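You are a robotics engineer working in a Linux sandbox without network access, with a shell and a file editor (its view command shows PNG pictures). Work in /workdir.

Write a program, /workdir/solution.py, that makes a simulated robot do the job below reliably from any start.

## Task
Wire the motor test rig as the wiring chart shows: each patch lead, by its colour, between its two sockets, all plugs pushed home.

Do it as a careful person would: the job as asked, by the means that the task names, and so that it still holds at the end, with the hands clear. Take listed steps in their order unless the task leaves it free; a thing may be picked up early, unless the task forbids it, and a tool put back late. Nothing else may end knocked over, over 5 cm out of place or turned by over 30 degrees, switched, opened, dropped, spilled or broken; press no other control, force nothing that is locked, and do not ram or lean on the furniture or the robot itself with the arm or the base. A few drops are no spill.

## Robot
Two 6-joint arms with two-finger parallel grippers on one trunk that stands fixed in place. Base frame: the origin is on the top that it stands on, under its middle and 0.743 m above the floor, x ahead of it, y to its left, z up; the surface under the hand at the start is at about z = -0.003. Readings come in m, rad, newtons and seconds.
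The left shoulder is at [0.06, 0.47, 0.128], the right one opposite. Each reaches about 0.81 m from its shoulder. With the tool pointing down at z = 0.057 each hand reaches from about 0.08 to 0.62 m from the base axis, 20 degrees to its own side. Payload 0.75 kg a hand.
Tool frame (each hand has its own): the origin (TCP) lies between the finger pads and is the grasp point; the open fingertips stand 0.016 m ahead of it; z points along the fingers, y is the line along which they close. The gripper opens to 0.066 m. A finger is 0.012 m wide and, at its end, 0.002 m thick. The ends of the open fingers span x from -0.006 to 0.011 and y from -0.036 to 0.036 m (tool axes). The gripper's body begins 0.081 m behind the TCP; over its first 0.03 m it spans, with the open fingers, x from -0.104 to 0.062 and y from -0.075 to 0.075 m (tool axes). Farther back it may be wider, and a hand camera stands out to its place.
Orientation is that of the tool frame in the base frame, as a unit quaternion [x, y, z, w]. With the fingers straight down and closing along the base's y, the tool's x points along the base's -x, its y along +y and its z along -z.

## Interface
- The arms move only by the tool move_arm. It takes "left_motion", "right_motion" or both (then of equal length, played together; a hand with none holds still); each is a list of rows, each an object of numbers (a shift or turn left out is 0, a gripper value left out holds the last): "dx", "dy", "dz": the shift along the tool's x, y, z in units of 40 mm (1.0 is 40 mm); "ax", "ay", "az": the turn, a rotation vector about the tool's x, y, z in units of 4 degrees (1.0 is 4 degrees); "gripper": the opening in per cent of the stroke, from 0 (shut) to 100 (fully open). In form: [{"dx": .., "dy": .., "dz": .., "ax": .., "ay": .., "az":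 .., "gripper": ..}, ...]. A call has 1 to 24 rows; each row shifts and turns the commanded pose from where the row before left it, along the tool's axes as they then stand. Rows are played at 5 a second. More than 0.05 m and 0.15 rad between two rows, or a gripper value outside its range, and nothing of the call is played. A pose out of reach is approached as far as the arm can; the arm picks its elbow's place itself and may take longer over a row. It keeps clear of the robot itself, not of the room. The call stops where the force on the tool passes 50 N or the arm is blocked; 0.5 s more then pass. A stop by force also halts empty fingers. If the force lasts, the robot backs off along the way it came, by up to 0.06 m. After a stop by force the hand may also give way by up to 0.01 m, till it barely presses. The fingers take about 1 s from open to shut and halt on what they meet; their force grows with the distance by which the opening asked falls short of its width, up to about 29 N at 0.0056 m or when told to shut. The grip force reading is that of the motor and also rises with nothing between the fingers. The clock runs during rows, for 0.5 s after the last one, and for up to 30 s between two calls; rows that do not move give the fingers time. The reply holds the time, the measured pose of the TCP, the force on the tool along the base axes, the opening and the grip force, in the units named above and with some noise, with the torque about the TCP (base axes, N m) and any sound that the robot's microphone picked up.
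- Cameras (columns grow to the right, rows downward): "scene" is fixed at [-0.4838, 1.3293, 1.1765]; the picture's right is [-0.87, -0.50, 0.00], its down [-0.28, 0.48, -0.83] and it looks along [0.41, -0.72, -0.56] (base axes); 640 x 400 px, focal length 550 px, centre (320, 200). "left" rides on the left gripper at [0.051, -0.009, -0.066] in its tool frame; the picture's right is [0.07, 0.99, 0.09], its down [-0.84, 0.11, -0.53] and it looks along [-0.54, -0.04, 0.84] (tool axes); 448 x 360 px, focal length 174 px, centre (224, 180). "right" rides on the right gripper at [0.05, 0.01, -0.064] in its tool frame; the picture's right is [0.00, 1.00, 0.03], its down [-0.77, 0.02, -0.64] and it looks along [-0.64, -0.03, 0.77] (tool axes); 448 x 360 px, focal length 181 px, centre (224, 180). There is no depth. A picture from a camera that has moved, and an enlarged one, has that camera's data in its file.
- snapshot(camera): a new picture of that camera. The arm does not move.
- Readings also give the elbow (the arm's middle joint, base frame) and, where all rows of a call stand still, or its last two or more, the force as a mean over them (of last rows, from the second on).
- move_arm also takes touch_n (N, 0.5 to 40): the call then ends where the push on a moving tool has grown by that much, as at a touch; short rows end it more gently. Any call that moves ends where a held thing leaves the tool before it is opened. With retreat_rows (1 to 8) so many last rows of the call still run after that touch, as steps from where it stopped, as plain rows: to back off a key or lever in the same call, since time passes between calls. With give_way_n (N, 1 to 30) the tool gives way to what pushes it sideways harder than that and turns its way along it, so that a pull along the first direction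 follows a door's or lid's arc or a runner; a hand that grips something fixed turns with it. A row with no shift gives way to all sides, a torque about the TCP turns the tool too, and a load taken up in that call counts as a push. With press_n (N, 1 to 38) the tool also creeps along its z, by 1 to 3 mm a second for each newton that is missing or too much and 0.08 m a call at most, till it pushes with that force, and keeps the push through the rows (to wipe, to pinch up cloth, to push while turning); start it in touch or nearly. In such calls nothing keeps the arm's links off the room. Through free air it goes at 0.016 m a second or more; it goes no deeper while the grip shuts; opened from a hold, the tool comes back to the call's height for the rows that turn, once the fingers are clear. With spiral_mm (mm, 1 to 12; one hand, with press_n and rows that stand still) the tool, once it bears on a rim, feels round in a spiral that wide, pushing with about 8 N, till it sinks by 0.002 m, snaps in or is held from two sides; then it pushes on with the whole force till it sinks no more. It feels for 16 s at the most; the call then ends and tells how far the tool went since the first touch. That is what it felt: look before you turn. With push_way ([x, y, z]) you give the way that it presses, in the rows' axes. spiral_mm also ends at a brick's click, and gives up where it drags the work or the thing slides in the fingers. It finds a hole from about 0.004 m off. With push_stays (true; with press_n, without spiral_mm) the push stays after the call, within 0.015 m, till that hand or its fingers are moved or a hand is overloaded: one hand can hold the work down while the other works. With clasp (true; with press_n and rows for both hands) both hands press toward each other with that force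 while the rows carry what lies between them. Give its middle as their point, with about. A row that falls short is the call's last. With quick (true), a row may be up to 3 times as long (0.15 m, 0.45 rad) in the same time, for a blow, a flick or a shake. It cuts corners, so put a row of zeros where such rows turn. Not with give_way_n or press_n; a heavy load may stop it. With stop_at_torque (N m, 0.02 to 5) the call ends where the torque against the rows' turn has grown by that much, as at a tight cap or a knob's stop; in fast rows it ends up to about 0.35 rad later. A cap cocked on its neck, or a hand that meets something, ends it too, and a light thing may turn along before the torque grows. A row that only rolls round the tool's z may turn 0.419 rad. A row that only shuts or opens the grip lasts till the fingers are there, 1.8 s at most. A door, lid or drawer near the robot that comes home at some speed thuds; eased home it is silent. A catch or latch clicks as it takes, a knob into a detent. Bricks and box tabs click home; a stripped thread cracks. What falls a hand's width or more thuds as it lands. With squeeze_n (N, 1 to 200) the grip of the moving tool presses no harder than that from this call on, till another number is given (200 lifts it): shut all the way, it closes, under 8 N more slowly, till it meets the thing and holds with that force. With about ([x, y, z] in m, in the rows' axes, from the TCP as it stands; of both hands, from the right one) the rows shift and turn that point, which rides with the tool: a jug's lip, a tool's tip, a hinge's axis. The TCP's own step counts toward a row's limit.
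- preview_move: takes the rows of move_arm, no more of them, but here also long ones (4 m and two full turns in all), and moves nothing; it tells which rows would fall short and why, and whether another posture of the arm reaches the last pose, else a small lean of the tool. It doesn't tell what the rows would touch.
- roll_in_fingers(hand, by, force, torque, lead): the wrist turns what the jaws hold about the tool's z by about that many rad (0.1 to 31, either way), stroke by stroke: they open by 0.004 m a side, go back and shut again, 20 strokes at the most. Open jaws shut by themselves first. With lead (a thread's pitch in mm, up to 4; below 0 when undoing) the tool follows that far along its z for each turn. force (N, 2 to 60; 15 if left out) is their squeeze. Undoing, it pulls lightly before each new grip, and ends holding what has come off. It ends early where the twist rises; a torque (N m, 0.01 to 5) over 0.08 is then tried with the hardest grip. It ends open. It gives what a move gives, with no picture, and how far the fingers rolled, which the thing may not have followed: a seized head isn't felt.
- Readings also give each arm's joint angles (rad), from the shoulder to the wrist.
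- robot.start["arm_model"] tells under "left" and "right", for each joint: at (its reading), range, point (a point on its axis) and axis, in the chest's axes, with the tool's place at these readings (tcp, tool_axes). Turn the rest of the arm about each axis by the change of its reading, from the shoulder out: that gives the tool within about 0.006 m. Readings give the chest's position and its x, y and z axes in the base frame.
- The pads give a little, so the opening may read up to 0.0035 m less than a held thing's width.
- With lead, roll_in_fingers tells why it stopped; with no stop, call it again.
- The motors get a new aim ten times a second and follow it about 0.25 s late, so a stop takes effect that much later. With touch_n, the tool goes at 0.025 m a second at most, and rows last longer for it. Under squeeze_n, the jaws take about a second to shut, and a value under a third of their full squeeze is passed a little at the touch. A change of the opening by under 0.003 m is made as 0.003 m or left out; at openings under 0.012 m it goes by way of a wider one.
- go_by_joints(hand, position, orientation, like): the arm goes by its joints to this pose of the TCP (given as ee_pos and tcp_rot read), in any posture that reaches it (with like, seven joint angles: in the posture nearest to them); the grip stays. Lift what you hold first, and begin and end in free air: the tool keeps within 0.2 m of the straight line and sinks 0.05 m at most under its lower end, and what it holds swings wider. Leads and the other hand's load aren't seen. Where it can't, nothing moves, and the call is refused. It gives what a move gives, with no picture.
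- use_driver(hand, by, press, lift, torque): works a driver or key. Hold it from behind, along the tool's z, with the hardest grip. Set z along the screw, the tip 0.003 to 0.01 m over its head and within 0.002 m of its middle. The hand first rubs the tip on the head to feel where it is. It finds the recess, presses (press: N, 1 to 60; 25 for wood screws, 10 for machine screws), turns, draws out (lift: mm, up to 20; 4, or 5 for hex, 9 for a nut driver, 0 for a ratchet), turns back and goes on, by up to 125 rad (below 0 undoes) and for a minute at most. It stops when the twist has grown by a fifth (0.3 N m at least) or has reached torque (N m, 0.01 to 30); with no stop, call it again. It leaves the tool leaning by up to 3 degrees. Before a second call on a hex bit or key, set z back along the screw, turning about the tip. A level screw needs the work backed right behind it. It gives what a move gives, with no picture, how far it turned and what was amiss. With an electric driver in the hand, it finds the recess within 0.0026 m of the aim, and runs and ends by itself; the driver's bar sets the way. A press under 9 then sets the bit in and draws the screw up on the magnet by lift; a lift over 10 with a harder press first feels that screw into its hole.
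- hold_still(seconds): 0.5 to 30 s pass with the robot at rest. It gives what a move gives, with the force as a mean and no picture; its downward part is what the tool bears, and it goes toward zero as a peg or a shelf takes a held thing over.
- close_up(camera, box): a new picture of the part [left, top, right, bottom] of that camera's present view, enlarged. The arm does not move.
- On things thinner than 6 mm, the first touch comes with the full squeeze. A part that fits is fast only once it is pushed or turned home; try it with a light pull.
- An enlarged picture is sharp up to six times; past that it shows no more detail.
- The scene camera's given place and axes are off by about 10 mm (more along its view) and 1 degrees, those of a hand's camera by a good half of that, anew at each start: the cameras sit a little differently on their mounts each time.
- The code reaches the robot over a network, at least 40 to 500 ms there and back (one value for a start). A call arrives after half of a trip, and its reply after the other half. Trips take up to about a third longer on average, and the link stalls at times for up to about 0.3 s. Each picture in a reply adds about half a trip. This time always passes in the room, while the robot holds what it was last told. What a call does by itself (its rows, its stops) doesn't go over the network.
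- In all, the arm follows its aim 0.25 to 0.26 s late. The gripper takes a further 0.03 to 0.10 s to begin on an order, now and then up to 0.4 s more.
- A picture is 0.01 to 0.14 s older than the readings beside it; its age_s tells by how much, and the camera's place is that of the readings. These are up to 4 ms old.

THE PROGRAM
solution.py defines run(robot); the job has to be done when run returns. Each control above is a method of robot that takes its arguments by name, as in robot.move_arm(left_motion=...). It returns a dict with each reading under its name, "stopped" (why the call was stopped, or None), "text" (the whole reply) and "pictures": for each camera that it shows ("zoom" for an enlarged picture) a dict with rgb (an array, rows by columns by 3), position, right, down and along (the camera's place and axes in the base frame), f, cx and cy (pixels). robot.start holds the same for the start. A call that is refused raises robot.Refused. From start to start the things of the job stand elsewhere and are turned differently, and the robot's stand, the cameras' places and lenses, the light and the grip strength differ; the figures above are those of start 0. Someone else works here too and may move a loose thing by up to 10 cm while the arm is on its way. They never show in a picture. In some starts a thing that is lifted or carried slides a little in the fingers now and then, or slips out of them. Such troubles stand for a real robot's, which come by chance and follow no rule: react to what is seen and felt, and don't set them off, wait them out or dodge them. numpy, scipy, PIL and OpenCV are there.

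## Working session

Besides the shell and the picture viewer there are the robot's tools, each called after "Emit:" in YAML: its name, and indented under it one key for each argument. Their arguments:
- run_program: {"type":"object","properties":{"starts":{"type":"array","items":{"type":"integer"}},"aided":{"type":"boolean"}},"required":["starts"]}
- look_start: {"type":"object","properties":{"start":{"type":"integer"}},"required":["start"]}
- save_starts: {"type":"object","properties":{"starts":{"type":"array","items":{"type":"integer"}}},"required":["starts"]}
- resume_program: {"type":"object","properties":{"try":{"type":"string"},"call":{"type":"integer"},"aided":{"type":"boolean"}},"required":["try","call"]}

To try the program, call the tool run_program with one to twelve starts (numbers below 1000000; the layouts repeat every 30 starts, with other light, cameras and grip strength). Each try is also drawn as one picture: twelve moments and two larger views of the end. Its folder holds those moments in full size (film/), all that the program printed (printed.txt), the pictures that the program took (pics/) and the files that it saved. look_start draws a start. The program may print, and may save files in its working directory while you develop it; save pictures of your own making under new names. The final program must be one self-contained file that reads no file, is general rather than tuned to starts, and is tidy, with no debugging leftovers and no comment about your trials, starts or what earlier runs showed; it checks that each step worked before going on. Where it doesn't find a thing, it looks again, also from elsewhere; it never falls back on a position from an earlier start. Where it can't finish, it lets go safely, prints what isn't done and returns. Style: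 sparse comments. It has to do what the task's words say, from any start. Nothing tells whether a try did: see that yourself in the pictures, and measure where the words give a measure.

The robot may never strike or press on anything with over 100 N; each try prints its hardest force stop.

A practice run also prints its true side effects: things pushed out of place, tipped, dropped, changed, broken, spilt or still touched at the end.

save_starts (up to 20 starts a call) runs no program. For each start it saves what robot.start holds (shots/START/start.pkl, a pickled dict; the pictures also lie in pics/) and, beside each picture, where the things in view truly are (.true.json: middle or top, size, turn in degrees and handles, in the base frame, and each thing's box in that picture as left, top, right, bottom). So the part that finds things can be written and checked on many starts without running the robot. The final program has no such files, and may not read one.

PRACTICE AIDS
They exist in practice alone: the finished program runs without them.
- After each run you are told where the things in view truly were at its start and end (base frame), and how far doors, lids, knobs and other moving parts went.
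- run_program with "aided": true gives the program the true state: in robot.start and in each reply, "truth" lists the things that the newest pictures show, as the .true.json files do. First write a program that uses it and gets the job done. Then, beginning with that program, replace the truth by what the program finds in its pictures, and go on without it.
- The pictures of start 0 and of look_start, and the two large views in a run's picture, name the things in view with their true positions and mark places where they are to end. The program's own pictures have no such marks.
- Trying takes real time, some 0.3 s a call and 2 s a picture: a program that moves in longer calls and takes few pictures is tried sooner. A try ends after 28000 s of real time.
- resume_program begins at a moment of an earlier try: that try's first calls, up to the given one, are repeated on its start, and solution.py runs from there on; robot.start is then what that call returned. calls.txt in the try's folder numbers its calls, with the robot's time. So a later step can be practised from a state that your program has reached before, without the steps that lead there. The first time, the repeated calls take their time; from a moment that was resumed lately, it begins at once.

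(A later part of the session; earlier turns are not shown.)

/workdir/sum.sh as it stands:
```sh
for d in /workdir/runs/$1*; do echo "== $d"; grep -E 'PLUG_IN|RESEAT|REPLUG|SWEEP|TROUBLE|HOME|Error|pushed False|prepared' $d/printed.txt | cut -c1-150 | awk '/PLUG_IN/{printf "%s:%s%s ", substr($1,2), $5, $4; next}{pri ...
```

Emit:
run_program:
  starts: [0,1,2,3,4,5,6,7,9,10,11,17]
  aided: true

```text
start 0: the program ran to its end; ended at 1861 s after 1030 calls; force stops 1, the hardest at 120 N; side effects: rig case was pushed out of place; rig red lead a is still touched; rig blue lead is still touched; picture: runs/032_start0/film.png
truly, at the start (base frame, m): red patch lead middle [0.249, -0.324, -0.001]; red banana plug middle [0.25, -0.235, 0.002], turned -40.0 degrees; red banana plug middle [0.296, -0.235, 0.002], turned -11.0 degrees; yellow patch lead middle [0.112, 0.178, -0.001]; yellow banana plug middle [0.03, 0.11, 0.002], turned -37.0 degrees; yellow banana plug middle [0.142, 0.072, 0.002], turned 4.0 degrees; green patch lead middle [0.417, -0.348, -0.001]; green banana plug middle [0.337, -0.337, 0.002], turned 51.0 degrees; green banana plug middle [0.385, -0.227, 0.002], turned 16.0 degrees; white patch lead middle [0.394, 0.231, -0.001]; white banana plug middle [0.309, 0.185, 0.002], turned -43.0 degrees; white banana plug middle [0.369, 0.127, 0.002], turned -23.0 degrees; blue patch lead middle [0.231, 0.225, -0.001]; blue banana plug middle [0.186, 0.147, 0.002], turned -45.0 degrees; blue banana plug middle [0.211, 0.132, 0.002], turned -21.0 degrees; black patch lead middle [0.218, -0.343, 0.002]
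truly, at the end (base frame, m): red patch lead middle [0.255, -0.059, 0.06]; red banana plug middle [0.215, -0.034, 0.073], turned 92.0 degrees; red banana plug middle [0.208, -0.067, 0.003], turned -160.0 degrees; yellow patch lead middle [0.113, 0.178, -0.001]; yellow banana plug middle [0.03, 0.11, 0.002], turned -37.0 degrees; yellow banana plug middle [0.141, 0.074, 0.002], turned 1.0 degrees; green patch lead middle [0.049, -0.114, 0.077]; green banana plug middle [0.016, -0.129, 0.049], turned 92.0 degrees; green banana plug middle [0.11, -0.152, 0.049], turned 103.0 degrees; white patch lead middle [0.394, 0.231, -0.001]; white banana plug middle [0.309, 0.185, 0.002], turned -43.0 degrees; white banana plug middle [0.369, 0.127, 0.002], turned -23.0 degrees; blue patch lead middle [0.094, -0.336, 0.05]; blue banana plug middle [0.147, -0.234, 0.045], turned -158.0 degrees; black patch lead middle [0.216, -0.378, -0.001]; motor test rig middle [0.101, -0.218, 0.024], turned -79.0 degrees

start 1: the program ran to its end; ended at 1477 s after 877 calls; force stops 0; side effects: none; picture: runs/032_start1/film.png
truly, at the start (base frame, m): red patch lead middle [0.366, -0.419, -0.003]; red banana plug middle [0.309, -0.342, 0.0], turned 19.0 degrees; red banana plug middle [0.363, -0.314, 0.0], turned -3.0 degrees; yellow patch lead middle [0.17, 0.058, -0.003]; yellow banana plug middle [0.114, -0.034, 0.0], turned -22.0 degrees; yellow banana plug middle [0.16, -0.036, 0.0], turned -26.0 degrees; green patch lead middle [0.507, -0.351, -0.003]; green banana plug middle [0.43, -0.295, 0.0], turned 44.0 degrees; green banana plug middle [0.443, -0.27, 0.0], turned 44.0 degrees; white patch lead middle [0.431, 0.27, -0.003]; white banana plug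 middle [0.41, 0.165, 0.0], turned -10.0 degrees; white banana plug middle [0.489, 0.186, 0.0], turned 25.0 degrees; blue patch lead middle [0.28, 0.23, -0.003]; blue banana plug middle [0.289, 0.11, 0.0], turned 7.0 degrees; blue banana plug middle [0.367, 0.191, 0.0], turned 34.0 degrees; black patch lead middle [0.214, -0.331, -0.003]
truly, at the end (base frame, m): red patch lead middle [0.292, -0.014, 0.076]; red banana plug middle [0.359, -0.055, 0.055], turned 26.0 degrees; red banana plug middle [0.257, -0.061, 0.055], turned 83.0 degrees; yellow patch lead middle [0.328, -0.048, 0.089]; yellow banana plug middle [0.354, 0.042, 0.055], turned -53.0 degrees; yellow banana plug middle [0.362, -0.102, 0.055], turned 163.0 degrees; green patch lead middle [0.289, -0.005, 0.077]; green banana plug middle [0.252, 0.036, 0.055], turned 137.0 degrees; green banana plug middle [0.357, -0.005, 0.055], turned 12.0 degrees; white patch lead middle [0.234, -0.095, 0.066]; white banana plug middle [0.263, -0.158, 0.055], turned -162.0 degrees; white banana plug middle [0.254, -0.011, 0.055], turned 133.0 degrees; blue patch lead middle [0.348, -0.171, 0.08]; blue banana plug middle [0.365, -0.151, 0.055], turned -28.0 degrees; blue banana plug middle [0.266, -0.205, 0.055], turned -49.0 degrees; black patch lead middle [0.304, -0.166, 0.082]

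start 2: the program ran to its end; ended at 2840 s after 1719 calls; force stops 1, the hardest at 50 N; side effects: none; picture: runs/032_start2/film.png
truly, at the start (base frame, m): red patch lead middle [0.433, -0.348, 0.001]; red banana plug middle [0.371, -0.27, 0.005], turned 24.0 degrees; red banana plug middle [0.422, -0.244, 0.005], turned 22.0 degrees; yellow patch lead middle [0.28, 0.275, 0.001]; yellow banana plug middle [0.26, 0.236, 0.005], turned 24.0 degrees; green patch lead middle [0.542, -0.259, 0.003]; green banana plug middle [0.458, -0.193, 0.005], turned 51.0 degrees; green banana plug middle [0.47, -0.221, 0.005], turned 75.0 degrees; white patch lead middle [0.492, 0.298, 0.001]; white banana plug middle [0.433, 0.242, 0.005], turned -30.0 degrees; white banana plug middle [0.493, 0.174, 0.005], turned -5.0 degrees; blue patch lead middle [0.353, 0.298, 0.001]; blue banana plug middle [0.385, 0.19, 0.005], turned 36.0 degrees; blue banana plug middle [0.387, 0.228, 0.005], turned 3.0 degrees; black patch lead middle [0.299, -0.301, 0.001]; black banana plug middle [0.216, -0.271, 0.005], turned 66.0 degrees
truly, at the end (base frame, m): red patch lead middle [0.354, 0.001, 0.068]; red banana plug middle [0.378, 0.008, 0.06], turned -171.0 degrees; red banana plug middle [0.276, 0.006, 0.059], turned -88.0 degrees; yellow patch lead middle [0.365, 0.054, 0.081]; yellow banana plug middle [0.38, -0.038, 0.06], turned 110.0 degrees; yellow banana plug middle [0.376, 0.105, 0.059], turned 151.0 degrees; green patch lead middle [0.329, 0.118, 0.082]; green banana plug middle [0.377, 0.058, 0.059], turned -76.0 degrees; green banana plug middle [0.274, 0.102, 0.059], turned 59.0 degrees; white patch lead middle [0.276, -0.025, 0.109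]; white banana plug middle [0.275, 0.055, 0.059], turned 114.0 degrees; white banana plug middle [0.279, -0.091, 0.059], turned 170.0 degrees; blue patch lead middle [0.352, -0.123, 0.078]; blue banana plug middle [0.28, -0.138, 0.06], turned 61.0 degrees; blue banana plug middle [0.381, -0.088, 0.059], turned 116.0 degrees; black patch lead middle [0.294, -0.094, 0.086]

start 3: the program ran to its end; ended at 2442 s after 1306 calls; force stops 7, the hardest at 65 N; side effects: rig case was pushed out of place; rig white lead a is still touched; rig case is still touched; picture: runs/032_start3/film.png
truly, at the start (base frame, m): red patch lead middle [0.33, -0.356, 0.001]; red banana plug middle [0.311, -0.252, 0.005], turned 6.0 degrees; red banana plug middle [0.347, -0.267, 0.005], turned 11.0 degrees; yellow patch lead middle [0.134, 0.083, 0.001]; yellow banana plug middle [0.158, 0.0, 0.005], turned 42.0 degrees; yellow banana plug middle [0.209, 0.003, 0.005], turned 43.0 degrees; green patch lead middle [0.404, -0.348, 0.001]; green banana plug middle [0.369, -0.232, 0.005], turned 3.0 degrees; green banana plug middle [0.432, -0.292, 0.005], turned 40.0 degrees; white patch lead middle [0.408, 0.288, 0.001]; white banana plug middle [0.35, 0.208, 0.005], turned -44.0 degrees; white banana plug middle [0.397, 0.193, 0.005], turned -21.0 degrees; blue patch lead middle [0.255, 0.294, 0.001]; blue banana plug middle [0.298, 0.195, 0.005], turned 37.0 degrees; blue banana plug middle [0.283, 0.244, 0.006], turned -34.0 degrees; black patch lead middle [0.092, -0.222, 0.001]
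truly, at the end (base frame, m): red patch lead middle [0.237, -0.197, 0.091]; red banana plug middle [0.299, -0.134, 0.062], turned -57.0 degrees; red banana plug middle [0.266, -0.225, 0.062], turned -156.0 degrees; yellow patch lead middle [0.263, -0.152, 0.091]; yellow banana plug middle [0.341, -0.149, 0.06], turned 6.0 degrees; yellow banana plug middle [0.212, -0.103, 0.064], turned -48.0 degrees; green patch lead middle [0.228, -0.191, 0.081]; green banana plug middle [0.18, -0.194, 0.064], turned -101.0 degrees; green banana plug middle [0.255, -0.118, 0.063], turned 142.0 degrees; white patch lead middle [0.163, -0.206, 0.034]; white banana plug middle [0.148, -0.164, 0.004], turned -121.0 degrees; white banana plug middle [0.229, -0.217, 0.07], turned -163.0 degrees; blue patch lead middle [0.428, -0.226, 0.077]; blue banana plug middle [0.395, -0.271, 0.057], turned -86.0 degrees; blue banana plug middle [0.386, -0.165, 0.058], turned -62.0 degrees; black patch lead middle [0.437, -0.245, 0.052]

start 4: the program ran to its end; ended at 2390 s after 1308 calls; force stops 0; side effects: none; picture: runs/032_start4/film.png
truly, at the start (base frame, m): red patch lead middle [0.305, -0.394, -0.003]; red banana plug middle [0.284, -0.305, 0.001], turned -18.0 degrees; red banana plug middle [0.364, -0.295, 0.001], turned -23.0 degrees; yellow patch lead middle [0.209, 0.209, -0.003]; yellow banana plug middle [0.122, 0.133, 0.001], turned -23.0 degrees; yellow banana plug middle [0.286, 0.108, 0.001], turned 29.0 degrees; green patch lead middle [0.428, -0.363, -0.003]; green banana plug middle [0.388, -0.284, 0.001], turned -1.0 degrees; green banana plug middle [0.442, -0.25, 0.001], turned 6.0 degrees; white patch lead middle [0.397, 0.223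, -0.003]; white banana plug middle [0.426, 0.127, 0.001], turned 29.0 degrees; white banana plug middle [0.462, 0.147, 0.001], turned 29.0 degrees; blue patch lead middle [0.316, 0.212, -0.003]; blue banana plug middle [0.314, 0.123, 0.001], turned 20.0 degrees; blue banana plug middle [0.369, 0.115, 0.001], turned 24.0 degrees; black patch lead middle [0.051, -0.269, -0.003]
truly, at the end (base frame, m): red patch lead middle [0.248, -0.07, 0.08]; red banana plug middle [0.189, -0.078, 0.054], turned 168.0 degrees; red banana plug middle [0.289, -0.062, 0.054], turned 50.0 degrees; yellow patch lead middle [0.272, -0.053, 0.095]; yellow banana plug middle [0.275, 0.032, 0.054], turned -41.0 degrees; yellow banana plug middle [0.296, -0.109, 0.056], turned 126.0 degrees; green patch lead middle [0.223, -0.023, 0.082]; green banana plug middle [0.175, 0.017, 0.054], turned -98.0 degrees; green banana plug middle [0.282, -0.014, 0.054], turned 174.0 degrees; white patch lead middle [0.218, -0.106, 0.08]; white banana plug middle [0.182, -0.029, 0.054], turned -34.0 degrees; white banana plug middle [0.204, -0.172, 0.054], turned -180.0 degrees; blue patch lead middle [0.229, -0.151, 0.065]; blue banana plug middle [0.211, -0.219, 0.055], turned -2.0 degrees; blue banana plug middle [0.304, -0.157, 0.056], turned -101.0 degrees; black patch lead middle [0.277, -0.145, 0.074]

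start 5: the program ran to its end; ended at 2169 s after 1352 calls; force stops 0; side effects: none; picture: runs/032_start5/film.png
truly, at the start (base frame, m): red patch lead middle [0.413, -0.302, -0.005]; red banana plug middle [0.351, -0.209, -0.002], turned 23.0 degrees; red banana plug middle [0.459, -0.211, -0.002], turned -5.0 degrees; yellow patch lead middle [0.238, 0.262, -0.005]; yellow banana plug middle [0.171, 0.191, -0.002], turned -31.0 degrees; yellow banana plug middle [0.207, 0.169, -0.002], turned -31.0 degrees; green patch lead middle [0.444, -0.318, -0.005]; green banana plug middle [0.443, -0.222, -0.002], turned -13.0 degrees; green banana plug middle [0.484, -0.228, -0.002], turned -8.0 degrees; white patch lead middle [0.422, 0.278, -0.005]; white banana plug middle [0.444, 0.179, -0.002], turned 20.0 degrees; white banana plug middle [0.468, 0.2, -0.002], turned 28.0 degrees; blue patch lead middle [0.389, 0.275, -0.002]; blue banana plug middle [0.331, 0.188, -0.002], turned -35.0 degrees; blue banana plug middle [0.319, 0.233, -0.002], turned -63.0 degrees; black patch lead middle [0.218, -0.3, -0.002]
truly, at the end (base frame, m): red patch lead middle [0.314, -0.019, 0.066]; red banana plug middle [0.368, 0.009, 0.046], turned 130.0 degrees; red banana plug middle [0.276, 0.01, 0.047], turned 164.0 degrees; yellow patch lead middle [0.406, 0.04, 0.114]; yellow banana plug middle [0.368, -0.033, 0.046], turned -57.0 degrees; yellow banana plug middle [0.369, 0.096, 0.046], turned 90.0 degrees; green patch lead middle [0.312, 0.034, 0.065]; green banana plug middle [0.369, 0.054, 0.046], turned 174.0 degrees; green banana plug middle [0.277, 0.097, 0.046], turned -168.0 degrees; white patch lead middle [0.267, -0.038, 0.068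]; white banana plug middle [0.275, -0.076, 0.047], turned -39.0 degrees; white banana plug middle [0.277, 0.055, 0.046], turned -154.0 degrees; blue patch lead middle [0.284, -0.079, 0.064]; blue banana plug middle [0.275, -0.119, 0.047], turned 27.0 degrees; blue banana plug middle [0.367, -0.078, 0.047], turned 120.0 degrees; black patch lead middle [0.336, -0.086, 0.067]

start 6: the program ran to its end; ended at 910 s after 494 calls; force stops 0; side effects: none; picture: runs/032_start6/film.png
truly, at the start (base frame, m): red patch lead middle [0.375, -0.344, -0.004]; red banana plug middle [0.365, -0.233, -0.003], turned 14.0 degrees; red banana plug middle [0.387, -0.299, -0.003], turned 53.0 degrees; yellow patch lead middle [0.195, 0.245, -0.006]; yellow banana plug middle [0.122, 0.16, -0.003], turned -31.0 degrees; yellow banana plug middle [0.235, 0.148, -0.003], turned 3.0 degrees; green patch lead middle [0.453, -0.284, -0.006]; green banana plug middle [0.481, -0.192, -0.003], turned -52.0 degrees; green banana plug middle [0.536, -0.225, -0.003], turned -36.0 degrees; white patch lead middle [0.468, 0.294, -0.006]; white banana plug middle [0.423, 0.241, -0.003], turned -17.0 degrees; white banana plug middle [0.445, 0.178, -0.003], turned -32.0 degrees; blue patch lead middle [0.361, 0.312, -0.006]; blue banana plug middle [0.287, 0.259, -0.003], turned -29.0 degrees; blue banana plug middle [0.335, 0.205, -0.003], turned -36.0 degrees; black patch lead middle [0.184, -0.196, -0.006]
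truly, at the end (base frame, m): red patch lead middle [0.375, -0.348, -0.004]; red banana plug middle [0.366, -0.238, -0.002], turned 8.0 degrees; red banana plug middle [0.386, -0.298, -0.002], turned 53.0 degrees; yellow patch lead middle [0.058, 0.284, -0.006]; yellow banana plug middle [0.047, 0.18, -0.002], turned -22.0 degrees; green patch lead middle [0.256, 0.091, 0.064]; green banana plug middle [0.207, 0.082, 0.046], turned -132.0 degrees; green banana plug middle [0.305, 0.105, 0.046], turned 97.0 degrees; white patch lead middle [0.468, 0.294, -0.006]; white banana plug middle [0.423, 0.241, -0.003], turned -17.0 degrees; white banana plug middle [0.445, 0.178, -0.003], turned -32.0 degrees; blue patch lead middle [0.213, -0.033, 0.001]; blue banana plug middle [0.173, -0.102, -0.002], turned 67.0 degrees; blue banana plug middle [0.111, 0.002, -0.002], turned 138.0 degrees; black patch lead middle [0.183, -0.237, -0.006]; black banana plug middle [0.174, -0.138, -0.003], turned -8.0 degrees

start 7: the program ran to its end; ended at 2126 s after 1145 calls; force stops 1, the hardest at 50 N; side effects: rig white lead a is still touched; rig white lead is still touched; picture: runs/032_start7/film.png
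truly, at the start (base frame, m): red patch lead middle [0.37, -0.312, 0.001]; red banana plug middle [0.344, -0.216, 0.004], turned 9.0 degrees; red banana plug middle [0.4, -0.215, 0.004], turned -14.0 degrees; yellow patch lead middle [0.317, 0.222, 0.001]; yellow banana plug middle [0.234, 0.168, 0.004], turned -60.0 degrees; yellow banana plug middle [0.28, 0.133, 0.004], turned -12.0 degrees; green patch lead middle [0.468, -0.35, 0.001]; green banana plug middle [0.473, -0.235, 0.004], turned -27.0 degrees; green banana plug middle [0.534, -0.299, 0.004], turned 5.0 degrees; white patch lead middle [0.456, 0.271, 0.001]; white banana plug middle [0.455, 0.168, 0.004], turned 14.0 degrees; white banana plug middle [0.484, 0.185, 0.004], turned -4.0 degrees; blue patch lead middle [0.349, 0.262, 0.002]; blue banana plug middle [0.324, 0.179, 0.005], turned 6.0 degrees; blue banana plug middle [0.37, 0.154, 0.004], turned 6.0 degrees; black patch lead middle [0.221, -0.347, 0.001]
truly, at the end (base frame, m): red patch lead middle [0.327, -0.056, 0.075]; red banana plug middle [0.395, -0.059, 0.055], turned 179.0 degrees; red banana plug middle [0.303, -0.086, 0.055], turned 135.0 degrees; yellow patch lead middle [0.372, -0.022, 0.089]; yellow banana plug middle [0.407, -0.102, 0.055], turned 71.0 degrees; yellow banana plug middle [0.369, 0.028, 0.055], turned 135.0 degrees; green patch lead middle [0.302, 0.027, 0.046]; green banana plug middle [0.161, 0.016, 0.005], turned -67.0 degrees; white patch lead middle [0.275, 0.007, 0.063]; white banana plug middle [0.29, -0.042, 0.074], turned 65.0 degrees; white banana plug middle [0.209, -0.024, 0.004], turned -35.0 degrees; blue patch lead middle [0.402, -0.203, 0.078]; blue banana plug middle [0.42, -0.146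, 0.055], turned -104.0 degrees; black patch lead middle [0.382, -0.145, 0.084]; black banana plug middle [0.433, -0.189, 0.056], turned -3.0 degrees; black banana plug middle [0.316, -0.129, 0.055], turned 127.0 degrees

start 9: the program ran to its end; ended at 2015 s after 1257 calls; force stops 0; side effects: none; picture: runs/032_start9/film.png
truly, at the start (base frame, m): red patch lead middle [0.266, -0.336, 0.002]; red banana plug middle [0.238, -0.219, 0.005], turned 8.0 degrees; red banana plug middle [0.293, -0.269, 0.005], turned 3.0 degrees; yellow patch lead middle [0.199, 0.286, 0.002]; yellow banana plug middle [0.136, 0.199, 0.005], turned -29.0 degrees; green patch lead middle [0.441, -0.32, 0.002]; green banana plug middle [0.356, -0.274, 0.005], turned 59.0 degrees; green banana plug middle [0.396, -0.228, 0.005], turned 34.0 degrees; white patch lead middle [0.356, 0.241, 0.002]; white banana plug middle [0.309, 0.126, 0.005], turned -34.0 degrees; white banana plug middle [0.434, 0.195, 0.005], turned 21.0 degrees; blue patch lead middle [0.332, 0.274, 0.003]; blue banana plug middle [0.26, 0.213, 0.005], turned -43.0 degrees; blue banana plug middle [0.273, 0.196, 0.005], turned -44.0 degrees; black patch lead middle [0.103, -0.246, 0.002]; motor test rig middle [0.258, -0.034, 0.029], turned -93.0 degrees
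truly, at the end (base frame, m): red patch lead middle [0.195, -0.009, 0.066]; red banana plug middle [0.163, 0.025, 0.055], turned 174.0 degrees; red banana plug middle [0.256, 0.02, 0.055], turned -140.0 degrees; yellow patch lead middle [0.234, 0.027, 0.084]; yellow banana plug middle [0.261, 0.108, 0.056], turned 44.0 degrees; yellow banana plug middle [0.254, -0.023, 0.055], turned 112.0 degrees; green patch lead middle [0.177, 0.081, 0.075]; green banana plug middle [0.168, 0.114, 0.055], turned 142.0 degrees; green banana plug middle [0.259, 0.065, 0.055], turned 172.0 degrees; white patch lead middle [0.169, -0.018, 0.089]; white banana plug middle [0.158, -0.063, 0.055], turned 99.0 degrees; white banana plug middle [0.166, 0.071, 0.055], turned -169.0 degrees; blue patch lead middle [0.223, -0.062, 0.074]; blue banana plug middle [0.251, -0.068, 0.055], turned 148.0 degrees; blue banana plug middle [0.155, -0.106, 0.055], turned -134.0 degrees; black patch lead middle [0.194, -0.031, 0.091]

start 10: the program ran to its end; ended at 2435 s after 1431 calls; force stops 0; side effects: none; picture: runs/032_start10/film.png
truly, at the start (base frame, m): red patch lead middle [0.356, -0.417, 0.002]; red banana plug middle [0.346, -0.32, 0.004], turned -2.0 degrees; red banana plug middle [0.384, -0.318, 0.004], turned -5.0 degrees; yellow patch lead middle [0.119, 0.089, 0.001]; yellow banana plug middle [0.11, -0.014, 0.004], turned 26.0 degrees; yellow banana plug middle [0.226, 0.049, 0.004], turned 80.0 degrees; green patch lead middle [0.461, -0.422, 0.001]; green banana plug middle [0.402, -0.357, 0.004], turned 11.0 degrees; green banana plug middle [0.453, -0.308, 0.004], turned 15.0 degrees; white patch lead middle [0.533, 0.198, 0.001];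 white banana plug middle [0.462, 0.126, 0.004], turned -33.0 degrees; white banana plug middle [0.497, 0.104, 0.004], turned -33.0 degrees; blue patch lead middle [0.412, 0.185, 0.001]; blue banana plug middle [0.35, 0.105, 0.004], turned -26.0 degrees; blue banana plug middle [0.388, 0.087, 0.004], turned -26.0 degrees; black patch lead middle [0.298, -0.436, 0.002]
truly, at the end (base frame, m): red patch lead middle [0.288, -0.102, 0.077]; red banana plug middle [0.361, -0.099, 0.058], turned -22.0 degrees; red banana plug middle [0.26, -0.095, 0.058], turned 128.0 degrees; yellow patch lead middle [0.346, -0.092, 0.087]; yellow banana plug middle [0.365, -0.003, 0.059], turned 106.0 degrees; yellow banana plug middle [0.359, -0.145, 0.058], turned -67.0 degrees; green patch lead middle [0.297, -0.047, 0.074]; green banana plug middle [0.264, 0.001, 0.058], turned -85.0 degrees; green banana plug middle [0.363, -0.05, 0.058], turned 136.0 degrees; white patch lead middle [0.292, -0.101, 0.093]; white banana plug middle [0.262, -0.046, 0.059], turned -139.0 degrees; white banana plug middle [0.256, -0.191, 0.058], turned 155.0 degrees; blue patch lead middle [0.294, -0.218, 0.079]; blue banana plug middle [0.358, -0.194, 0.059], turned 25.0 degrees; blue banana plug middle [0.255, -0.237, 0.058], turned 126.0 degrees; black patch lead middle [0.296, -0.18, 0.09]

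start 11: the program ran to its end; ended at 1808 s after 1020 calls; force stops 0; side effects: none; picture: runs/032_start11/film.png
truly, at the start (base frame, m): red patch lead middle [0.469, -0.402, -0.001]; red banana plug middle [0.416, -0.371, 0.001], turned 25.0 degrees; red banana plug middle [0.373, -0.335, 0.002], turned 54.0 degrees; yellow patch lead middle [0.189, 0.143, -0.003]; yellow banana plug middle [0.136, 0.06, 0.0], turned -22.0 degrees; yellow banana plug middle [0.173, 0.047, 0.0], turned -20.0 degrees; green patch lead middle [0.533, -0.371, -0.003]; green banana plug middle [0.467, -0.315, 0.0], turned 30.0 degrees; green banana plug middle [0.472, -0.286, 0.0], turned 43.0 degrees; white patch lead middle [0.438, 0.248, -0.003]; white banana plug middle [0.452, 0.188, 0.0], turned 25.0 degrees; white banana plug middle [0.405, 0.155, 0.0], turned -5.0 degrees; blue patch lead middle [0.289, 0.183, -0.003]; blue banana plug middle [0.308, 0.101, 0.0], turned 50.0 degrees; blue banana plug middle [0.357, 0.099, 0.0], turned 30.0 degrees; black patch lead middle [0.18, -0.291, -0.003]
truly, at the end (base frame, m): red patch lead middle [0.317, -0.075, 0.071]; red banana plug middle [0.299, -0.078, 0.05], turned 120.0 degrees; red banana plug middle [0.392, -0.08, 0.05], turned 132.0 degrees; yellow patch lead middle [0.433, -0.066, 0.114]; yellow banana plug middle [0.391, -0.123, 0.05], turned -32.0 degrees; yellow banana plug middle [0.394, 0.009, 0.051], turned -56.0 degrees; green patch lead middle [0.332, -0.045, 0.075]; green banana plug middle [0.393, -0.035, 0.051], turned -49.0 degrees; green banana plug middle [0.301, 0.011, 0.05], turned -85.0 degrees; white patch lead middle [0.255, -0.108, 0.094]; white banana plug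 middle [0.3, -0.033, 0.05], turned 132.0 degrees; white banana plug middle [0.296, -0.167, 0.051], turned -149.0 degrees; blue patch lead middle [0.335, -0.187, 0.074]; blue banana plug middle [0.296, -0.21, 0.051], turned 103.0 degrees; blue banana plug middle [0.39, -0.168, 0.05], turned -29.0 degrees; black patch lead middle [0.353, -0.145, 0.074]

start 17: the program ran to its end; ended at 1381 s after 680 calls; force stops 4, the hardest at 62 N; side effects: rig red lead b is still touched; rig red lead is still touched; picture: runs/032_start17/film.png
truly, at the start (base frame, m): red patch lead middle [0.317, -0.393, 0.001]; red banana plug middle [0.302, -0.31, 0.003], turned 13.0 degrees; red banana plug middle [0.34, -0.293, 0.003], turned -6.0 degrees; yellow patch lead middle [0.121, 0.204, 0.0]; yellow banana plug middle [0.143, 0.093, 0.003], turned 20.0 degrees; yellow banana plug middle [0.196, 0.149, 0.003], turned 26.0 degrees; green patch lead middle [0.328, -0.371, 0.005]; green banana plug middle [0.358, -0.264, 0.004], turned -7.0 degrees; green banana plug middle [0.43, -0.363, 0.003], turned -73.0 degrees; white patch lead middle [0.426, 0.262, 0.0]; white banana plug middle [0.406, 0.187, 0.003], turned 29.0 degrees; white banana plug middle [0.475, 0.154, 0.003], turned 15.0 degrees; blue patch lead middle [0.303, 0.236, 0.001]; blue banana plug middle [0.364, 0.177, 0.003], turned 50.0 degrees; blue banana plug middle [0.304, 0.132, 0.003], turned 13.0 degrees; black patch lead middle [0.26, -0.386, 0.001]
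truly, at the end (base frame, m): red patch lead middle [0.377, -0.001, 0.076]; red banana plug middle [0.317, 0.04, 0.05], turned 117.0 degrees; red banana plug middle [0.311, 0.017, 0.056], turned -27.0 degrees; yellow patch lead middle [0.121, 0.204, 0.0]; yellow banana plug middle [0.143, 0.093, 0.003], turned 20.0 degrees; yellow banana plug middle [0.196, 0.149, 0.003], turned 26.0 degrees; green patch lead middle [0.388, 0.044, 0.075]; green banana plug middle [0.418, 0.016, 0.055], turned 56.0 degrees; green banana plug middle [0.351, 0.099, 0.056], turned 78.0 degrees; white patch lead middle [0.427, 0.263, 0.0]; white banana plug middle [0.42, 0.193, 0.003], turned 38.0 degrees; blue patch lead middle [0.278, -0.1, 0.082]; blue banana plug middle [0.251, -0.106, 0.055], turned 8.0 degrees; black patch lead middle [0.321, -0.317, 0.0]; black banana plug middle [0.219, -0.294, 0.003], turned 67.0 degrees; black banana plug middle [0.251, -0.252, 0.003], turned 67.0 degrees
```

```bash
cd /workdir && sh sum.sh 032 | tr -s ' ' | cut -c1-330
```

```text
== /workdir/runs/032_start0
[98 265s] prepared [ 0.28 -0.057 0.038] -0.07941665920760954 0.9231787744518039
98:green6 149:green1 273:blue11 336:blue4 [345 641s] TROUBLE the plug isn't where it was ['wire', 'connect', 'plug_in', 'pick']
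352:blue4 [366 677s] REPLUG 11
[374 692s] pushed False [-0.5 -1.9 8.5]
[380 703s] TROUBLE the right arm was stopped: stopped in row 5 (right hand): the force on the tool passed its limit at 120 N (the readings are from a 
387:blue4 [408 748s] TROUBLE the plug isn't where it was ['wire', 'connect', 'plug_in', 'pick']
415:blue4 [422 773s] TROUBLE the plug isn't where it was ['wire', 'connect', 'plug_in', 'pick']
429:blue4 [479 886s] TROUBLE no loose blue plug was found ['wire', 'connect', 'plug_in', 'find']
484:blue4 [528 976s] TROUBLE no loose blue plug was found ['wire', 'connect', 'plug_in', 'find']
533:blue4 [578 1072s] TROUBLE no loose blue plug was found ['wire', 'connect', 'plug_in', 'find']
583:red8 [630 1168s] TROUBLE the rig isn't seen where it was ['connect', 'plug_in', 'enter', 'socket_views']
641:red8 [686 1261s] TROUBLE the rig isn't seen where it was ['connect', 'plug_in', 'enter', 'socket_views']
699:red8 [740 1356s] TROUBLE the rig isn't seen where it was ['connect', 'plug_in', 'enter', 'socket_views']
753:red8 [796 1455s] TROUBLE the rig isn't seen where it was ['connect', 'plug_in', 'enter', 'socket_views']
809:red8 [852 1553s] TROUBLE the rig isn't seen where it was ['connect', 'plug_in', 'enter', 'socket_views']
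863:red8 [912 1658s] TROUBLE the rig isn't seen where it was ['connect', 'plug_in', 'enter', 'socket_views']
925:red8 [965 1748s] TROUBLE the rig isn't seen where it was ['connect', 'plug_in', 'enter', 'socket_views']
978:red8 [1029 1860s] TROUBLE the rig isn't seen where it was ['connect', 'plug_in', 'enter', 'socket_views']
 job = begin(robot); log(job.order()); job.wire(); job.clear_hands(); log('HOME', len(job.home), job.home); save_state(job); scene('end')
 if NT[0] > 14 or SPY[0].t > 3000: raise SystemError('too many troubles')
SystemError: too many troubles
== /workdir/runs/032_start1
[82 208s] prepared [ 0.338 -0.081 0.043] 0.059190811176444945 1.0791555642695299
82:green6 137:green1 191:blue11 245:blue4 315:red8 393:red2 446:black9 506:black5 [544 970s] SWEEP [-0.179 0.984 -0. ]
563:yellow0 618:yellow3 675:white7 [714 1246s] SWEEP [ 0.994 0.109 -0. ]
748:white10 [764 1317s] TROUBLE no free way for the right arm ['plug_in', 'hand_over', 'meet', 'travel']
[872 1471s] HOME 12 {0, 1, 2, 3, 4, 5, 6, 7, 8, 9, 10, 11}
== /workdir/runs/032_start10
[80 203s] prepared [ 0.34 -0.119 0.046] -0.035460871956956914 1.0667044672627162
80:green6 139:green1 196:blue11 250:blue4 [269 533s] TROUBLE the plug isn't where it was ['wire', 'connect', 'plug_in', 'pick']
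276:blue4 333:red8 423:red2 473:black9 493:black9 558:black5 620:yellow0 704:yellow3 757:white7 [807 1409s] SWEEP [ 0.062 -0.998 0. ]
[817 1422s] TROUBLE the plug isn't seen in the right hand ['connect', 'plug_in', 'enter', 'measure']
828:white7 [873 1523s] SWEEP [ 0.358 0.934 -0. ]
[882 1535s] TROUBLE the plug isn't seen in the left hand ['connect', 'plug_in', 'enter', 'measure']
893:white7 [935 1632s] SWEEP [ 0.05 -0.999 0. ]
[943 1643s] SWEEP [ 0.125 -0.992 0. ]
[955 1658s] SWEEP [ 0.112 -0.994 0. ]
[963 1670s] SWEEP [ 0.195 -0.981 0. ]
[988 1712s] pushed False [ 0.4 -0.3 -3.5]
[1000 1734s] RESEAT 7
[1021 1768s] TROUBLE the rig isn't seen where it was ['connect', 'inspect', 'standing', 'socket_views']
[1032 1791s] REPLUG 7
[1043 1812s] pushed False [-1.4 -1.7 26.8]
[1055 1829s] SWEEP [ 0.361 -0.932 0. ]
[1069 1847s] SWEEP [ 0.203 -0.979 0. ]
[1081 1862s] SWEEP [ 0.197 -0.981 0. ]
[1094 1879s] SWEEP [ 0.161 -0.987 0. ]
[1119 1923s] pushed False [ 0.2 -1. -1.9]
[1129 1938s] TROUBLE the rig isn't seen where it was ['connect', 'inspect', 'standing', 'socket_views']
[1142 1964s] RESEAT 7
1161:white10 [1255 2147s] TROUBLE the rig isn't seen where it was ['connect', 'inspect', 'standing', 'socket_views']
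[1265 2164s] TROUBLE the rig isn't seen where it was ['connect', 'inspect', 'standing', 'socket_views']
[1278 2192s] RESEAT 7
[1294 2228s] pushed False [ 0.9 -0.1 -0.7]
[1304 2245s] TROUBLE the rig isn't seen where it was ['connect', 'inspect', 'standing', 'socket_views']
[1316 2268s] REPLUG 7
[1324 2284s] pushed False [ 0.7 1. 10.8]
[1332 2292s] SWEEP [ 0.286 -0.958 0. ]
[1351 2316s] SWEEP [ 0.846 0.534 -0. ]
[1362 2331s] SWEEP [ 0.032 0.999 -0. ]
[1369 2341s] SWEEP [ 0.864 -0.504 -0. ]
[1426 2428s] HOME 12 {0, 1, 2, 3, 4, 5, 6, 7, 8, 9, 10, 11}
== /workdir/runs/032_start11
[83 217s] prepared [ 0.382 -0.101 0.038] 0.05649774978860689 0.9844442220986271
83:green6 143:green1 199:blue11 263:blue4 324:red8 343:red8 [394 774s] SWEEP [ 0.868 0.496 -0. ]
416:red2 482:black9 [538 1023s] TROUBLE the rig isn't seen where it was ['connect', 'plug_in', 'enter', 'socket_views']
549:black9 614:black5 677:yellow0 765:yellow3 821:white7 884:white10 [904 1626s] TROUBLE no free way for the right arm ['plug_in', 'hand_over', 'meet', 'travel']
[931 1667s] SWEEP [ 0.991 -0.134 -0. ]
[940 1680s] SWEEP [ 0.682 -0.731 0. ]
[949 1693s] SWEEP [ 0.987 0.161 -0. ]
[959 1707s] SWEEP [ 0.94 0.342 -0. ]
[1015 1802s] HOME 12 {0, 1, 2, 3, 4, 5, 6, 7, 8, 9, 10, 11}
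== /workdir/runs/032_start17
[80 225s] prepared [ 0.295 -0.091 0.043] 0.0020024733756269708 1.020655802957851
80:green6 194:green1 268:blue11 346:blue4 402:red8 461:red2 [470 947s] TROUBLE the left arm doesn't reach there ['connect', 'plug_in', 'pick', 'line']
477:red2 [490 990s] TROUBLE the right arm was stopped: stopped in row 7 (right hand): the force on the tool passed its limit at 62 N (the readings are from af 
[498 1006s] REPLUG 8
[508 1031s] pushed False [-1.5 -1.8 5.7]
[511 1037s] TROUBLE the right arm was stopped: stopped in row 7 (right hand): the held thing left the tool; the commanded pose is now the measured one
518:red2 [534 1086s] TROUBLE too little of the plug is free for the other hand ['hand_over', 'meet', 'plan_pass', 'rear_grip']
[540 1094s] TROUBLE too little of the plug is free for the other hand ['hand_over', 'meet', 'plan_pass', 'rear_grip']
[546 1102s] TROUBLE too little of the plug is free for the other hand ['hand_over', 'meet', 'plan_pass', 'rear_grip']
555:red2 [562 1135s] TROUBLE the plug isn't where it was ['wire', 'connect', 'plug_in', 'pick']
569:red2 [576 1160s] TROUBLE the plug isn't where it was ['wire', 'connect', 'plug_in', 'pick']
583:red2 [641 1305s] TROUBLE no loose red plug was found ['wire', 'connect', 'plug_in', 'find']
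646:red2 [669 1367s] TROUBLE the plug isn't where it was ['wire', 'connect', 'plug_in', 'pick']
[673 1374s] TROUBLE the right arm was stopped: stopped in row 2 (right hand): the force on the tool passed its limit at 50 N (the readings are from af
[674 1374s] TROUBLE no free way for the left arm ['follow_rig', 'view', 'face', 'travel']
675:black9 [676 1377s] TROUBLE the right arm was stopped: stopped in row 4 (right hand): the force on the tool passed its limit at 50 N (the readings are from af
[678 1379s] TROUBLE the right arm was stopped: stopped in row 6 (right hand): the force on the tool passed its limit at 50 N (the readings are from af
[679 1379s] TROUBLE no free way for the left arm ['follow_rig', 'view', 'face', 'travel']
 job = begin(robot); log(job.order()); job.wire(); job.clear_hands(); log('HOME', len(job.home), job.home); save_state(job); scene('end')
 if NT[0] > 14 or SPY[0].t > 3000: raise SystemError('too many troubles')
SystemError: too many troubles
== /workdir/runs/032_start2
[65 134s] prepared [ 0.357 -0.019 0.047] 0.03592915782543795 1.0760207571760707
65:green6 [106 219s] SWEEP [ 0.658 -0.753 0. ]
127:green1 [151 286s] TROUBLE the right hand missed the plug ['connect', 'plug_in', 'pick', 'take_hold']
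159:green1 216:blue11 275:blue4 313:blue4 373:red8 428:red2 [479 815s] pushed False [-0.2 0.1 -9.3]
[490 834s] RESEAT 2
506:black9 596:black5 646:yellow3 699:yellow0 755:white7 815:white10 [852 1406s] TROUBLE the plug isn't seen in the right hand ['connect', 'plug_in', 'enter', 'measure']
863:white10 [910 1508s] TROUBLE the plug isn't seen in the right hand ['connect', 'plug_in', 'enter', 'measure']
[923 1536s] REPLUG 7
[935 1559s] pushed False [ 0.1 2.9 31.2]
961:white10 [1006 1666s] SWEEP [ 0.633 0.774 -0. ]
[1017 1680s] TROUBLE the plug isn't seen in the right hand ['connect', 'plug_in', 'enter', 'measure']
1029:white10 [1069 1773s] SWEEP [ 0.965 0.264 -0. ]
[1081 1788s] SWEEP [ 0.346 0.938 -0. ]
[1094 1803s] TROUBLE the plug has turned in the fingers ['wire', 'connect', 'plug_in', 'enter']
[1105 1824s] REPLUG 7
[1115 1842s] pushed False [ 0.4 -2.3 9.1]
[1117 1844s] TROUBLE the plug isn't seen in the left hand ['wire', 'connect', 'replug', 'measure']
1126:white10 [1167 1933s] SWEEP [ 0.679 0.734 -0. ]
[1176 1944s] SWEEP [ 0.445 0.895 -0. ]
[1189 1960s] TROUBLE the plug has turned in the fingers ['wire', 'connect', 'plug_in', 'enter']
1200:white10 [1207 1993s] TROUBLE the plug isn't where it was ['wire', 'connect', 'plug_in', 'pick']
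[1256 2069s] RESEAT 2
[1273 2098s] TROUBLE the left arm was stopped: stopped in row 1 (left hand): the force on the tool passed its limit at 50 N (the readings are from aft
[1299 2149s] RESEAT 5
[1314 2181s] pushed False [-2.6 1.4 -2.8]
1328:white7 1400:white10 [1413 2352s] TROUBLE the plug isn't where it was ['wire', 'connect', 'plug_in', 'pick']
1420:white10 [1461 2425s] TROUBLE the plug isn't seen in the right hand ['connect', 'plug_in', 'enter', 'measure']
[1473 2451s] REPLUG 7
[1484 2472s] pushed False [ 0.3 2.8 34.3]
1518:white10 [1563 2584s] SWEEP [ 0.874 0.486 -0. ]
[1573 2597s] SWEEP [ 0.846 0.533 -0. ]
[1579 2606s] SWEEP [ 0.801 0.599 -0. ]
[1587 2617s] SWEEP [ 0.788 0.616 -0. ]
[1657 2731s] RESEAT 2
[1671 2761s] pushed False [-1.3 0. -2.3]
[1714 2828s] HOME 12 {2, 0, 1, 3, 6, 4, 8, 9, 5, 11, 7, 10}
== /workdir/runs/032_start3
[70 174s] prepared [ 0.357 -0.019 0.045] 0.0630994962613682 1.0252350310978797
70:green6 143:green1 230:blue11 316:blue4 373:red8 486:red2 576:black9 684:black5 [694 1280s] TROUBLE the left arm doesn't reach there ['connect', 'plug_in', 'pick', 'line']
701:black5 [708 1310s] TROUBLE the left arm doesn't reach there ['connect', 'plug_in', 'pick', 'line']
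[715 1326s] REPLUG 9
[731 1364s] pushed False [-0.5 0.6 4.3]
[734 1368s] TROUBLE the right arm was stopped: stopped in row 4 (right hand): the force on the tool passed its limit at 50 N (the readings are from af
744:black5 [771 1438s] TROUBLE too little of the plug is free for the other hand ['hand_over', 'meet', 'plan_pass', 'rear_grip']
[777 1446s] TROUBLE too little of the plug is free for the other hand ['hand_over', 'meet', 'plan_pass', 'rear_grip']
[783 1453s] TROUBLE too little of the plug is free for the other hand ['hand_over', 'meet', 'plan_pass', 'rear_grip']
792:black5 849:yellow3 910:yellow0 [934 1752s] TROUBLE the right hand missed the plug ['connect', 'plug_in', 'pick', 'take_hold']
943:yellow0 1014:white7 [1060 1990s] SWEEP [ 0.348 0.937 -0. ]
[1075 2010s] SWEEP [ 0.561 0.828 -0. ]
[1087 2027s] SWEEP [ 0.678 0.735 -0. ]
[1099 2043s] SWEEP [ 0.612 0.791 -0. ]
[1134 2101s] pushed False [-4.2 6.6 -1.7]
1145:white7 [1207 2238s] TROUBLE the plug isn't seen in the right hand ['connect', 'plug_in', 'enter', 'measure']
1218:white7 [1222 2281s] TROUBLE the right arm was stopped: stopped in row 3 (right hand): the force on the tool passed its limit at 65 N (the readings are from a
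1229:white7 [1233 2302s] TROUBLE the right arm was stopped: stopped in row 3 (right hand): the force on the tool passed its limit at 60 N (the readings are from a
1240:white7 [1244 2324s] TROUBLE the right arm was stopped: stopped in row 3 (right hand): the force on the tool passed its limit at 60 N (the readings are from a
1251:white7 [1255 2346s] TROUBLE the right arm was stopped: stopped in row 3 (right hand): the force on the tool passed its limit at 60 N (the readings are from a
1262:white7 [1266 2368s] TROUBLE the right arm was stopped: stopped in row 3 (right hand): the force on the tool passed its limit at 61 N (the readings are from a
1273:white7 [1277 2391s] TROUBLE the right arm was stopped: stopped in row 3 (right hand): the force on the tool passed its limit at 60 N (the readings are from a
1284:white10 [1305 2441s] TROUBLE the left hand missed the plug ['connect', 'plug_in', 'pick', 'take_hold']
 job = begin(robot); log(job.order()); job.wire(); job.clear_hands(); log('HOME', len(job.home), job.home); save_state(job); scene('end')
 if NT[0] > 14 or SPY[0].t > 3000: raise SystemError('too many troubles')
SystemError: too many troubles
== /workdir/runs/032_start4
[66 148s] prepared [ 0.297 -0.081 0.042] 0.048337410816535434 1.0641201821202484
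66:green6 133:green1 182:blue11 239:blue4 [263 506s] TROUBLE the left hand missed the plug ['connect', 'plug_in', 'pick', 'take_hold']
271:blue4 358:red8 424:red2 [432 802s] TROUBLE the plug isn't where it was ['wire', 'connect', 'plug_in', 'pick']
439:red2 [444 827s] TROUBLE the plug isn't where it was ['wire', 'connect', 'plug_in', 'pick']
[451 840s] REPLUG 8
[462 866s] pushed False [-0.5 -3.6 10.2]
[475 885s] TROUBLE the rig isn't seen where it was ['connect', 'replug', 'enter', 'socket_views']
484:red2 541:black9 [587 1100s] SWEEP [-0.54 -0.842 0. ]
[596 1114s] SWEEP [ 0.328 -0.945 0. ]
[606 1129s] SWEEP [-0.616 -0.788 0. ]
[615 1144s] SWEEP [-0.629 -0.778 0. ]
648:black5 666:black5 721:yellow0 783:yellow3 [825 1521s] SWEEP [-0.908 0.419 0. ]
866:white7 [911 1668s] SWEEP [ 0.767 0.642 -0. ]
[925 1687s] SWEEP [ 0.551 0.834 -0. ]
[936 1704s] SWEEP [ 0.442 0.897 -0. ]
[948 1721s] SWEEP [ 0.377 0.926 -0. ]
984:white10 [1021 1845s] TROUBLE the plug isn't seen in the right hand ['connect', 'plug_in', 'enter', 'measure']
1032:white10 1117:red8 [1166 2120s] SWEEP [ 0.987 0.163 -0. ]
[1241 2258s] RESEAT 10
[1256 2295s] pushed False [-0.7 -0.7 -2.3]
[1281 2344s] TROUBLE the rig isn't seen where it was ['wire', 'inspect', 'standing', 'socket_views']
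[1303 2383s] HOME 12 {0, 1, 2, 4, 6, 7, 5, 9, 3, 11, 8, 10}
== /workdir/runs/032_start5
[64 131s] prepared [ 0.344 -0.009 0.035] -0.006473832298256102 0.9670284167472466
64:green6 118:green1 200:blue11 299:blue4 354:red8 413:red2 474:black9 [516 866s] SWEEP [ 0.451 0.893 -0. ]
536:black5 [549 921s] TROUBLE the plug isn't where it was ['wire', 'connect', 'plug_in', 'pick']
556:black5 [565 948s] TROUBLE the plug isn't where it was ['wire', 'connect', 'plug_in', 'pick']
[572 961s] REPLUG 9
[580 978s] pushed False [-1.7 -1. 26.3]
[591 996s] SWEEP [ 0.949 0.316 -0. ]
619:black5 681:yellow3 738:yellow0 [750 1256s] TROUBLE the plug isn't where it was ['wire', 'connect', 'plug_in', 'pick']
758:yellow0 [764 1284s] TROUBLE the plug isn't where it was ['wire', 'connect', 'plug_in', 'pick']
[772 1300s] REPLUG 3
[782 1319s] pushed False [-0.3 0.5 16.2]
812:yellow0 862:white7 [925 1563s] pushed False [ 1. 0.6 15.6]
937:white7 1013:white10 [1053 1774s] SWEEP [ 0.933 0.36 -0. ]
[1062 1786s] SWEEP [ 0.541 -0.841 0. ]
[1073 1801s] SWEEP [ 0.478 -0.878 0. ]
[1087 1819s] SWEEP [ 0.956 0.294 -0. ]
[1153 1892s] TROUBLE the pin didn't find its socket ['wire', 'connect', 'plug_in', 'enter']
1164:white10 [1202 1975s] SWEEP [ 0.688 0.726 -0. ]
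[1211 1988s] SWEEP [ 0.992 0.13 -0. ]
[1220 1999s] SWEEP [ 0.945 0.326 -0. ]
[1237 2020s] SWEEP [ 0.958 -0.287 -0. ]
[1347 2161s] HOME 12 {0, 1, 2, 3, 4, 5, 6, 7, 8, 9, 10, 11}
== /workdir/runs/032_start6
[72 182s] prepared [ 0.372 -0. 0.035] 0.006281729967495664 0.9604655567199841
72:green6 132:green1 210:blue11 279:blue4 [288 543s] TROUBLE the left arm doesn't reach there ['connect', 'plug_in', 'pick', 'line']
295:blue4 [302 570s] TROUBLE the left arm doesn't reach there ['connect', 'plug_in', 'pick', 'line']
[309 581s] REPLUG 11
[320 603s] pushed False [-3. -0.9 4.1]
[325 613s] TROUBLE the right arm was stopped: stopped in row 5 (right hand): the held thing left the tool; the commanded pose is now the measured one 
332:blue4 [378 704s] TROUBLE the rig isn't seen where it was ['connect', 'plug_in', 'enter', 'socket_views']
389:blue4 [413 771s] TROUBLE too little of the plug is free for the other hand ['plug_in', 'hand_over', 'meet', 'rear_grip']
[420 782s] TROUBLE too little of the plug is free for the other hand ['hand_over', 'meet', 'plan_pass', 'rear_grip']
[426 789s] TROUBLE too little of the plug is free for the other hand ['hand_over', 'meet', 'plan_pass', 'rear_grip']
435:blue4 [483 888s] TROUBLE the rig isn't seen where it was ['connect', 'plug_in', 'enter', 'socket_views']
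 job = begin(robot); log(job.order()); job.wire(); job.clear_hands(); log('HOME', len(job.home), job.home); save_state(job); scene('end')
== /workdir/runs/032_start7
[78 206s] prepared [ 0.335 -0.039 0.044] -0.037104875958478105 1.0098912829998747
78:green6 156:green1 [163 361s] TROUBLE the plug isn't where it was ['wire', 'connect', 'plug_in', 'pick']
170:green1 [177 390s] TROUBLE the plug isn't where it was ['wire', 'connect', 'plug_in', 'pick']
[184 404s] REPLUG 6
[199 436s] pushed False [-0.7 1.5 7.2]
[202 440s] TROUBLE the left arm was stopped: stopped in row 5 (left hand): the force on the tool passed its limit at 50 N (the readings are from afte 
212:green1 308:blue11 [327 654s] TROUBLE no free way for the right arm ['plug_in', 'hand_over', 'meet', 'travel']
369:blue4 [379 752s] TROUBLE the plug isn't where it was ['wire', 'connect', 'plug_in', 'pick']
387:blue4 [411 805s] TROUBLE no free way for the left arm ['plug_in', 'hand_over', 'meet', 'travel']
[417 812s] TROUBLE no free way for the left arm ['plug_in', 'hand_over', 'meet', 'travel']
[423 819s] TROUBLE no free way for the left arm ['plug_in', 'hand_over', 'meet', 'travel']
[432 832s] REPLUG 11
[445 861s] pushed False [ 0.1 0.4 12.3]
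478:blue4 533:red8 595:red2 661:black9 724:black5 780:yellow3 864:yellow0 [888 1662s] TROUBLE the right hand missed the plug ['connect', 'plug_in', 'pick', 'take_hold']
896:yellow0 [932 1740s] TROUBLE the rig isn't seen where it was ['connect', 'plug_in', 'enter', 'socket_views']
[938 1755s] TROUBLE the left arm was stopped: stopped in row 4 (left hand): the arm was blocked; the commanded pose is now the measured one ['lay_down
[945 1768s] REPLUG 3
[949 1777s] TROUBLE the right hand missed the plug ['connect', 'replug', 'regrip', 'take_hold']
957:yellow0 [964 1806s] TROUBLE the left arm doesn't reach there ['connect', 'plug_in', 'pick', 'line']
971:yellow0 [980 1834s] TROUBLE the left arm doesn't reach there ['connect', 'plug_in', 'pick', 'line']
[987 1848s] REPLUG 3
[1004 1880s] pushed False [-3.5 -0.1 32.1]
1031:yellow0 1099:white7 [1135 2110s] SWEEP [ 0.996 -0.088 -0. ]
[1144 2124s] TROUBLE the plug isn't seen in the right hand ['connect', 'plug_in', 'enter', 'measure']
 job = begin(robot); log(job.order()); job.wire(); job.clear_hands(); log('HOME', len(job.home), job.home); save_state(job); scene('end')
 if NT[0] > 14 or SPY[0].t > 3000: raise SystemError('too many troubles')
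SystemError: too many troubles
== /workdir/runs/032_start9
[70 137s] prepared [ 0.257 -0.032 0.043] -0.04740757275780913 0.9820458689481683
70:green6 134:green1 182:blue11 241:blue4 310:red8 [348 601s] SWEEP [ 0.937 0.348 -0. ]
[359 615s] SWEEP [ 0.948 0.318 -0. ]
[406 666s] SWEEP [ 0.967 0.256 -0. ]
[417 680s] SWEEP [ 0.946 0.323 -0. ]
[449 718s] TROUBLE the pin didn't find its socket ['wire', 'connect', 'plug_in', 'enter']
460:red8 513:red2 573:black9 639:black5 692:yellow3 745:yellow0 807:white7 885:white10 [920 1480s] SWEEP [ 1. 0.011 -0. ]
[933 1495s] TROUBLE the plug isn't seen in the right hand ['connect', 'plug_in', 'enter', 'measure']
944:white10 [961 1544s] TROUBLE the right hand missed the plug ['connect', 'plug_in', 'pick', 'take_hold']
[968 1554s] REPLUG 7
[980 1577s] pushed False [-0. 3.1 6.5]
[982 1578s] TROUBLE the plug isn't seen in the left hand ['wire', 'connect', 'replug', 'measure']
991:white10 [1008 1627s] TROUBLE the left hand missed the plug ['connect', 'plug_in', 'pick', 'take_hold']
1016:white10 [1060 1714s] SWEEP [ 1. 0.001 -0. ]
1114:white7 [1153 1866s] SWEEP [-0.593 0.805 -0. ]
[1161 1878s] SWEEP [-0.991 0.135 0. ]
[1168 1888s] SWEEP [ 0.546 0.838 -0. ]
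[1178 1900s] SWEEP [-0.982 0.187 0. ]
[1252 2009s] HOME 12 {0, 1, 2, 3, 4, 6, 5, 8, 9, 10, 11, 7}
```

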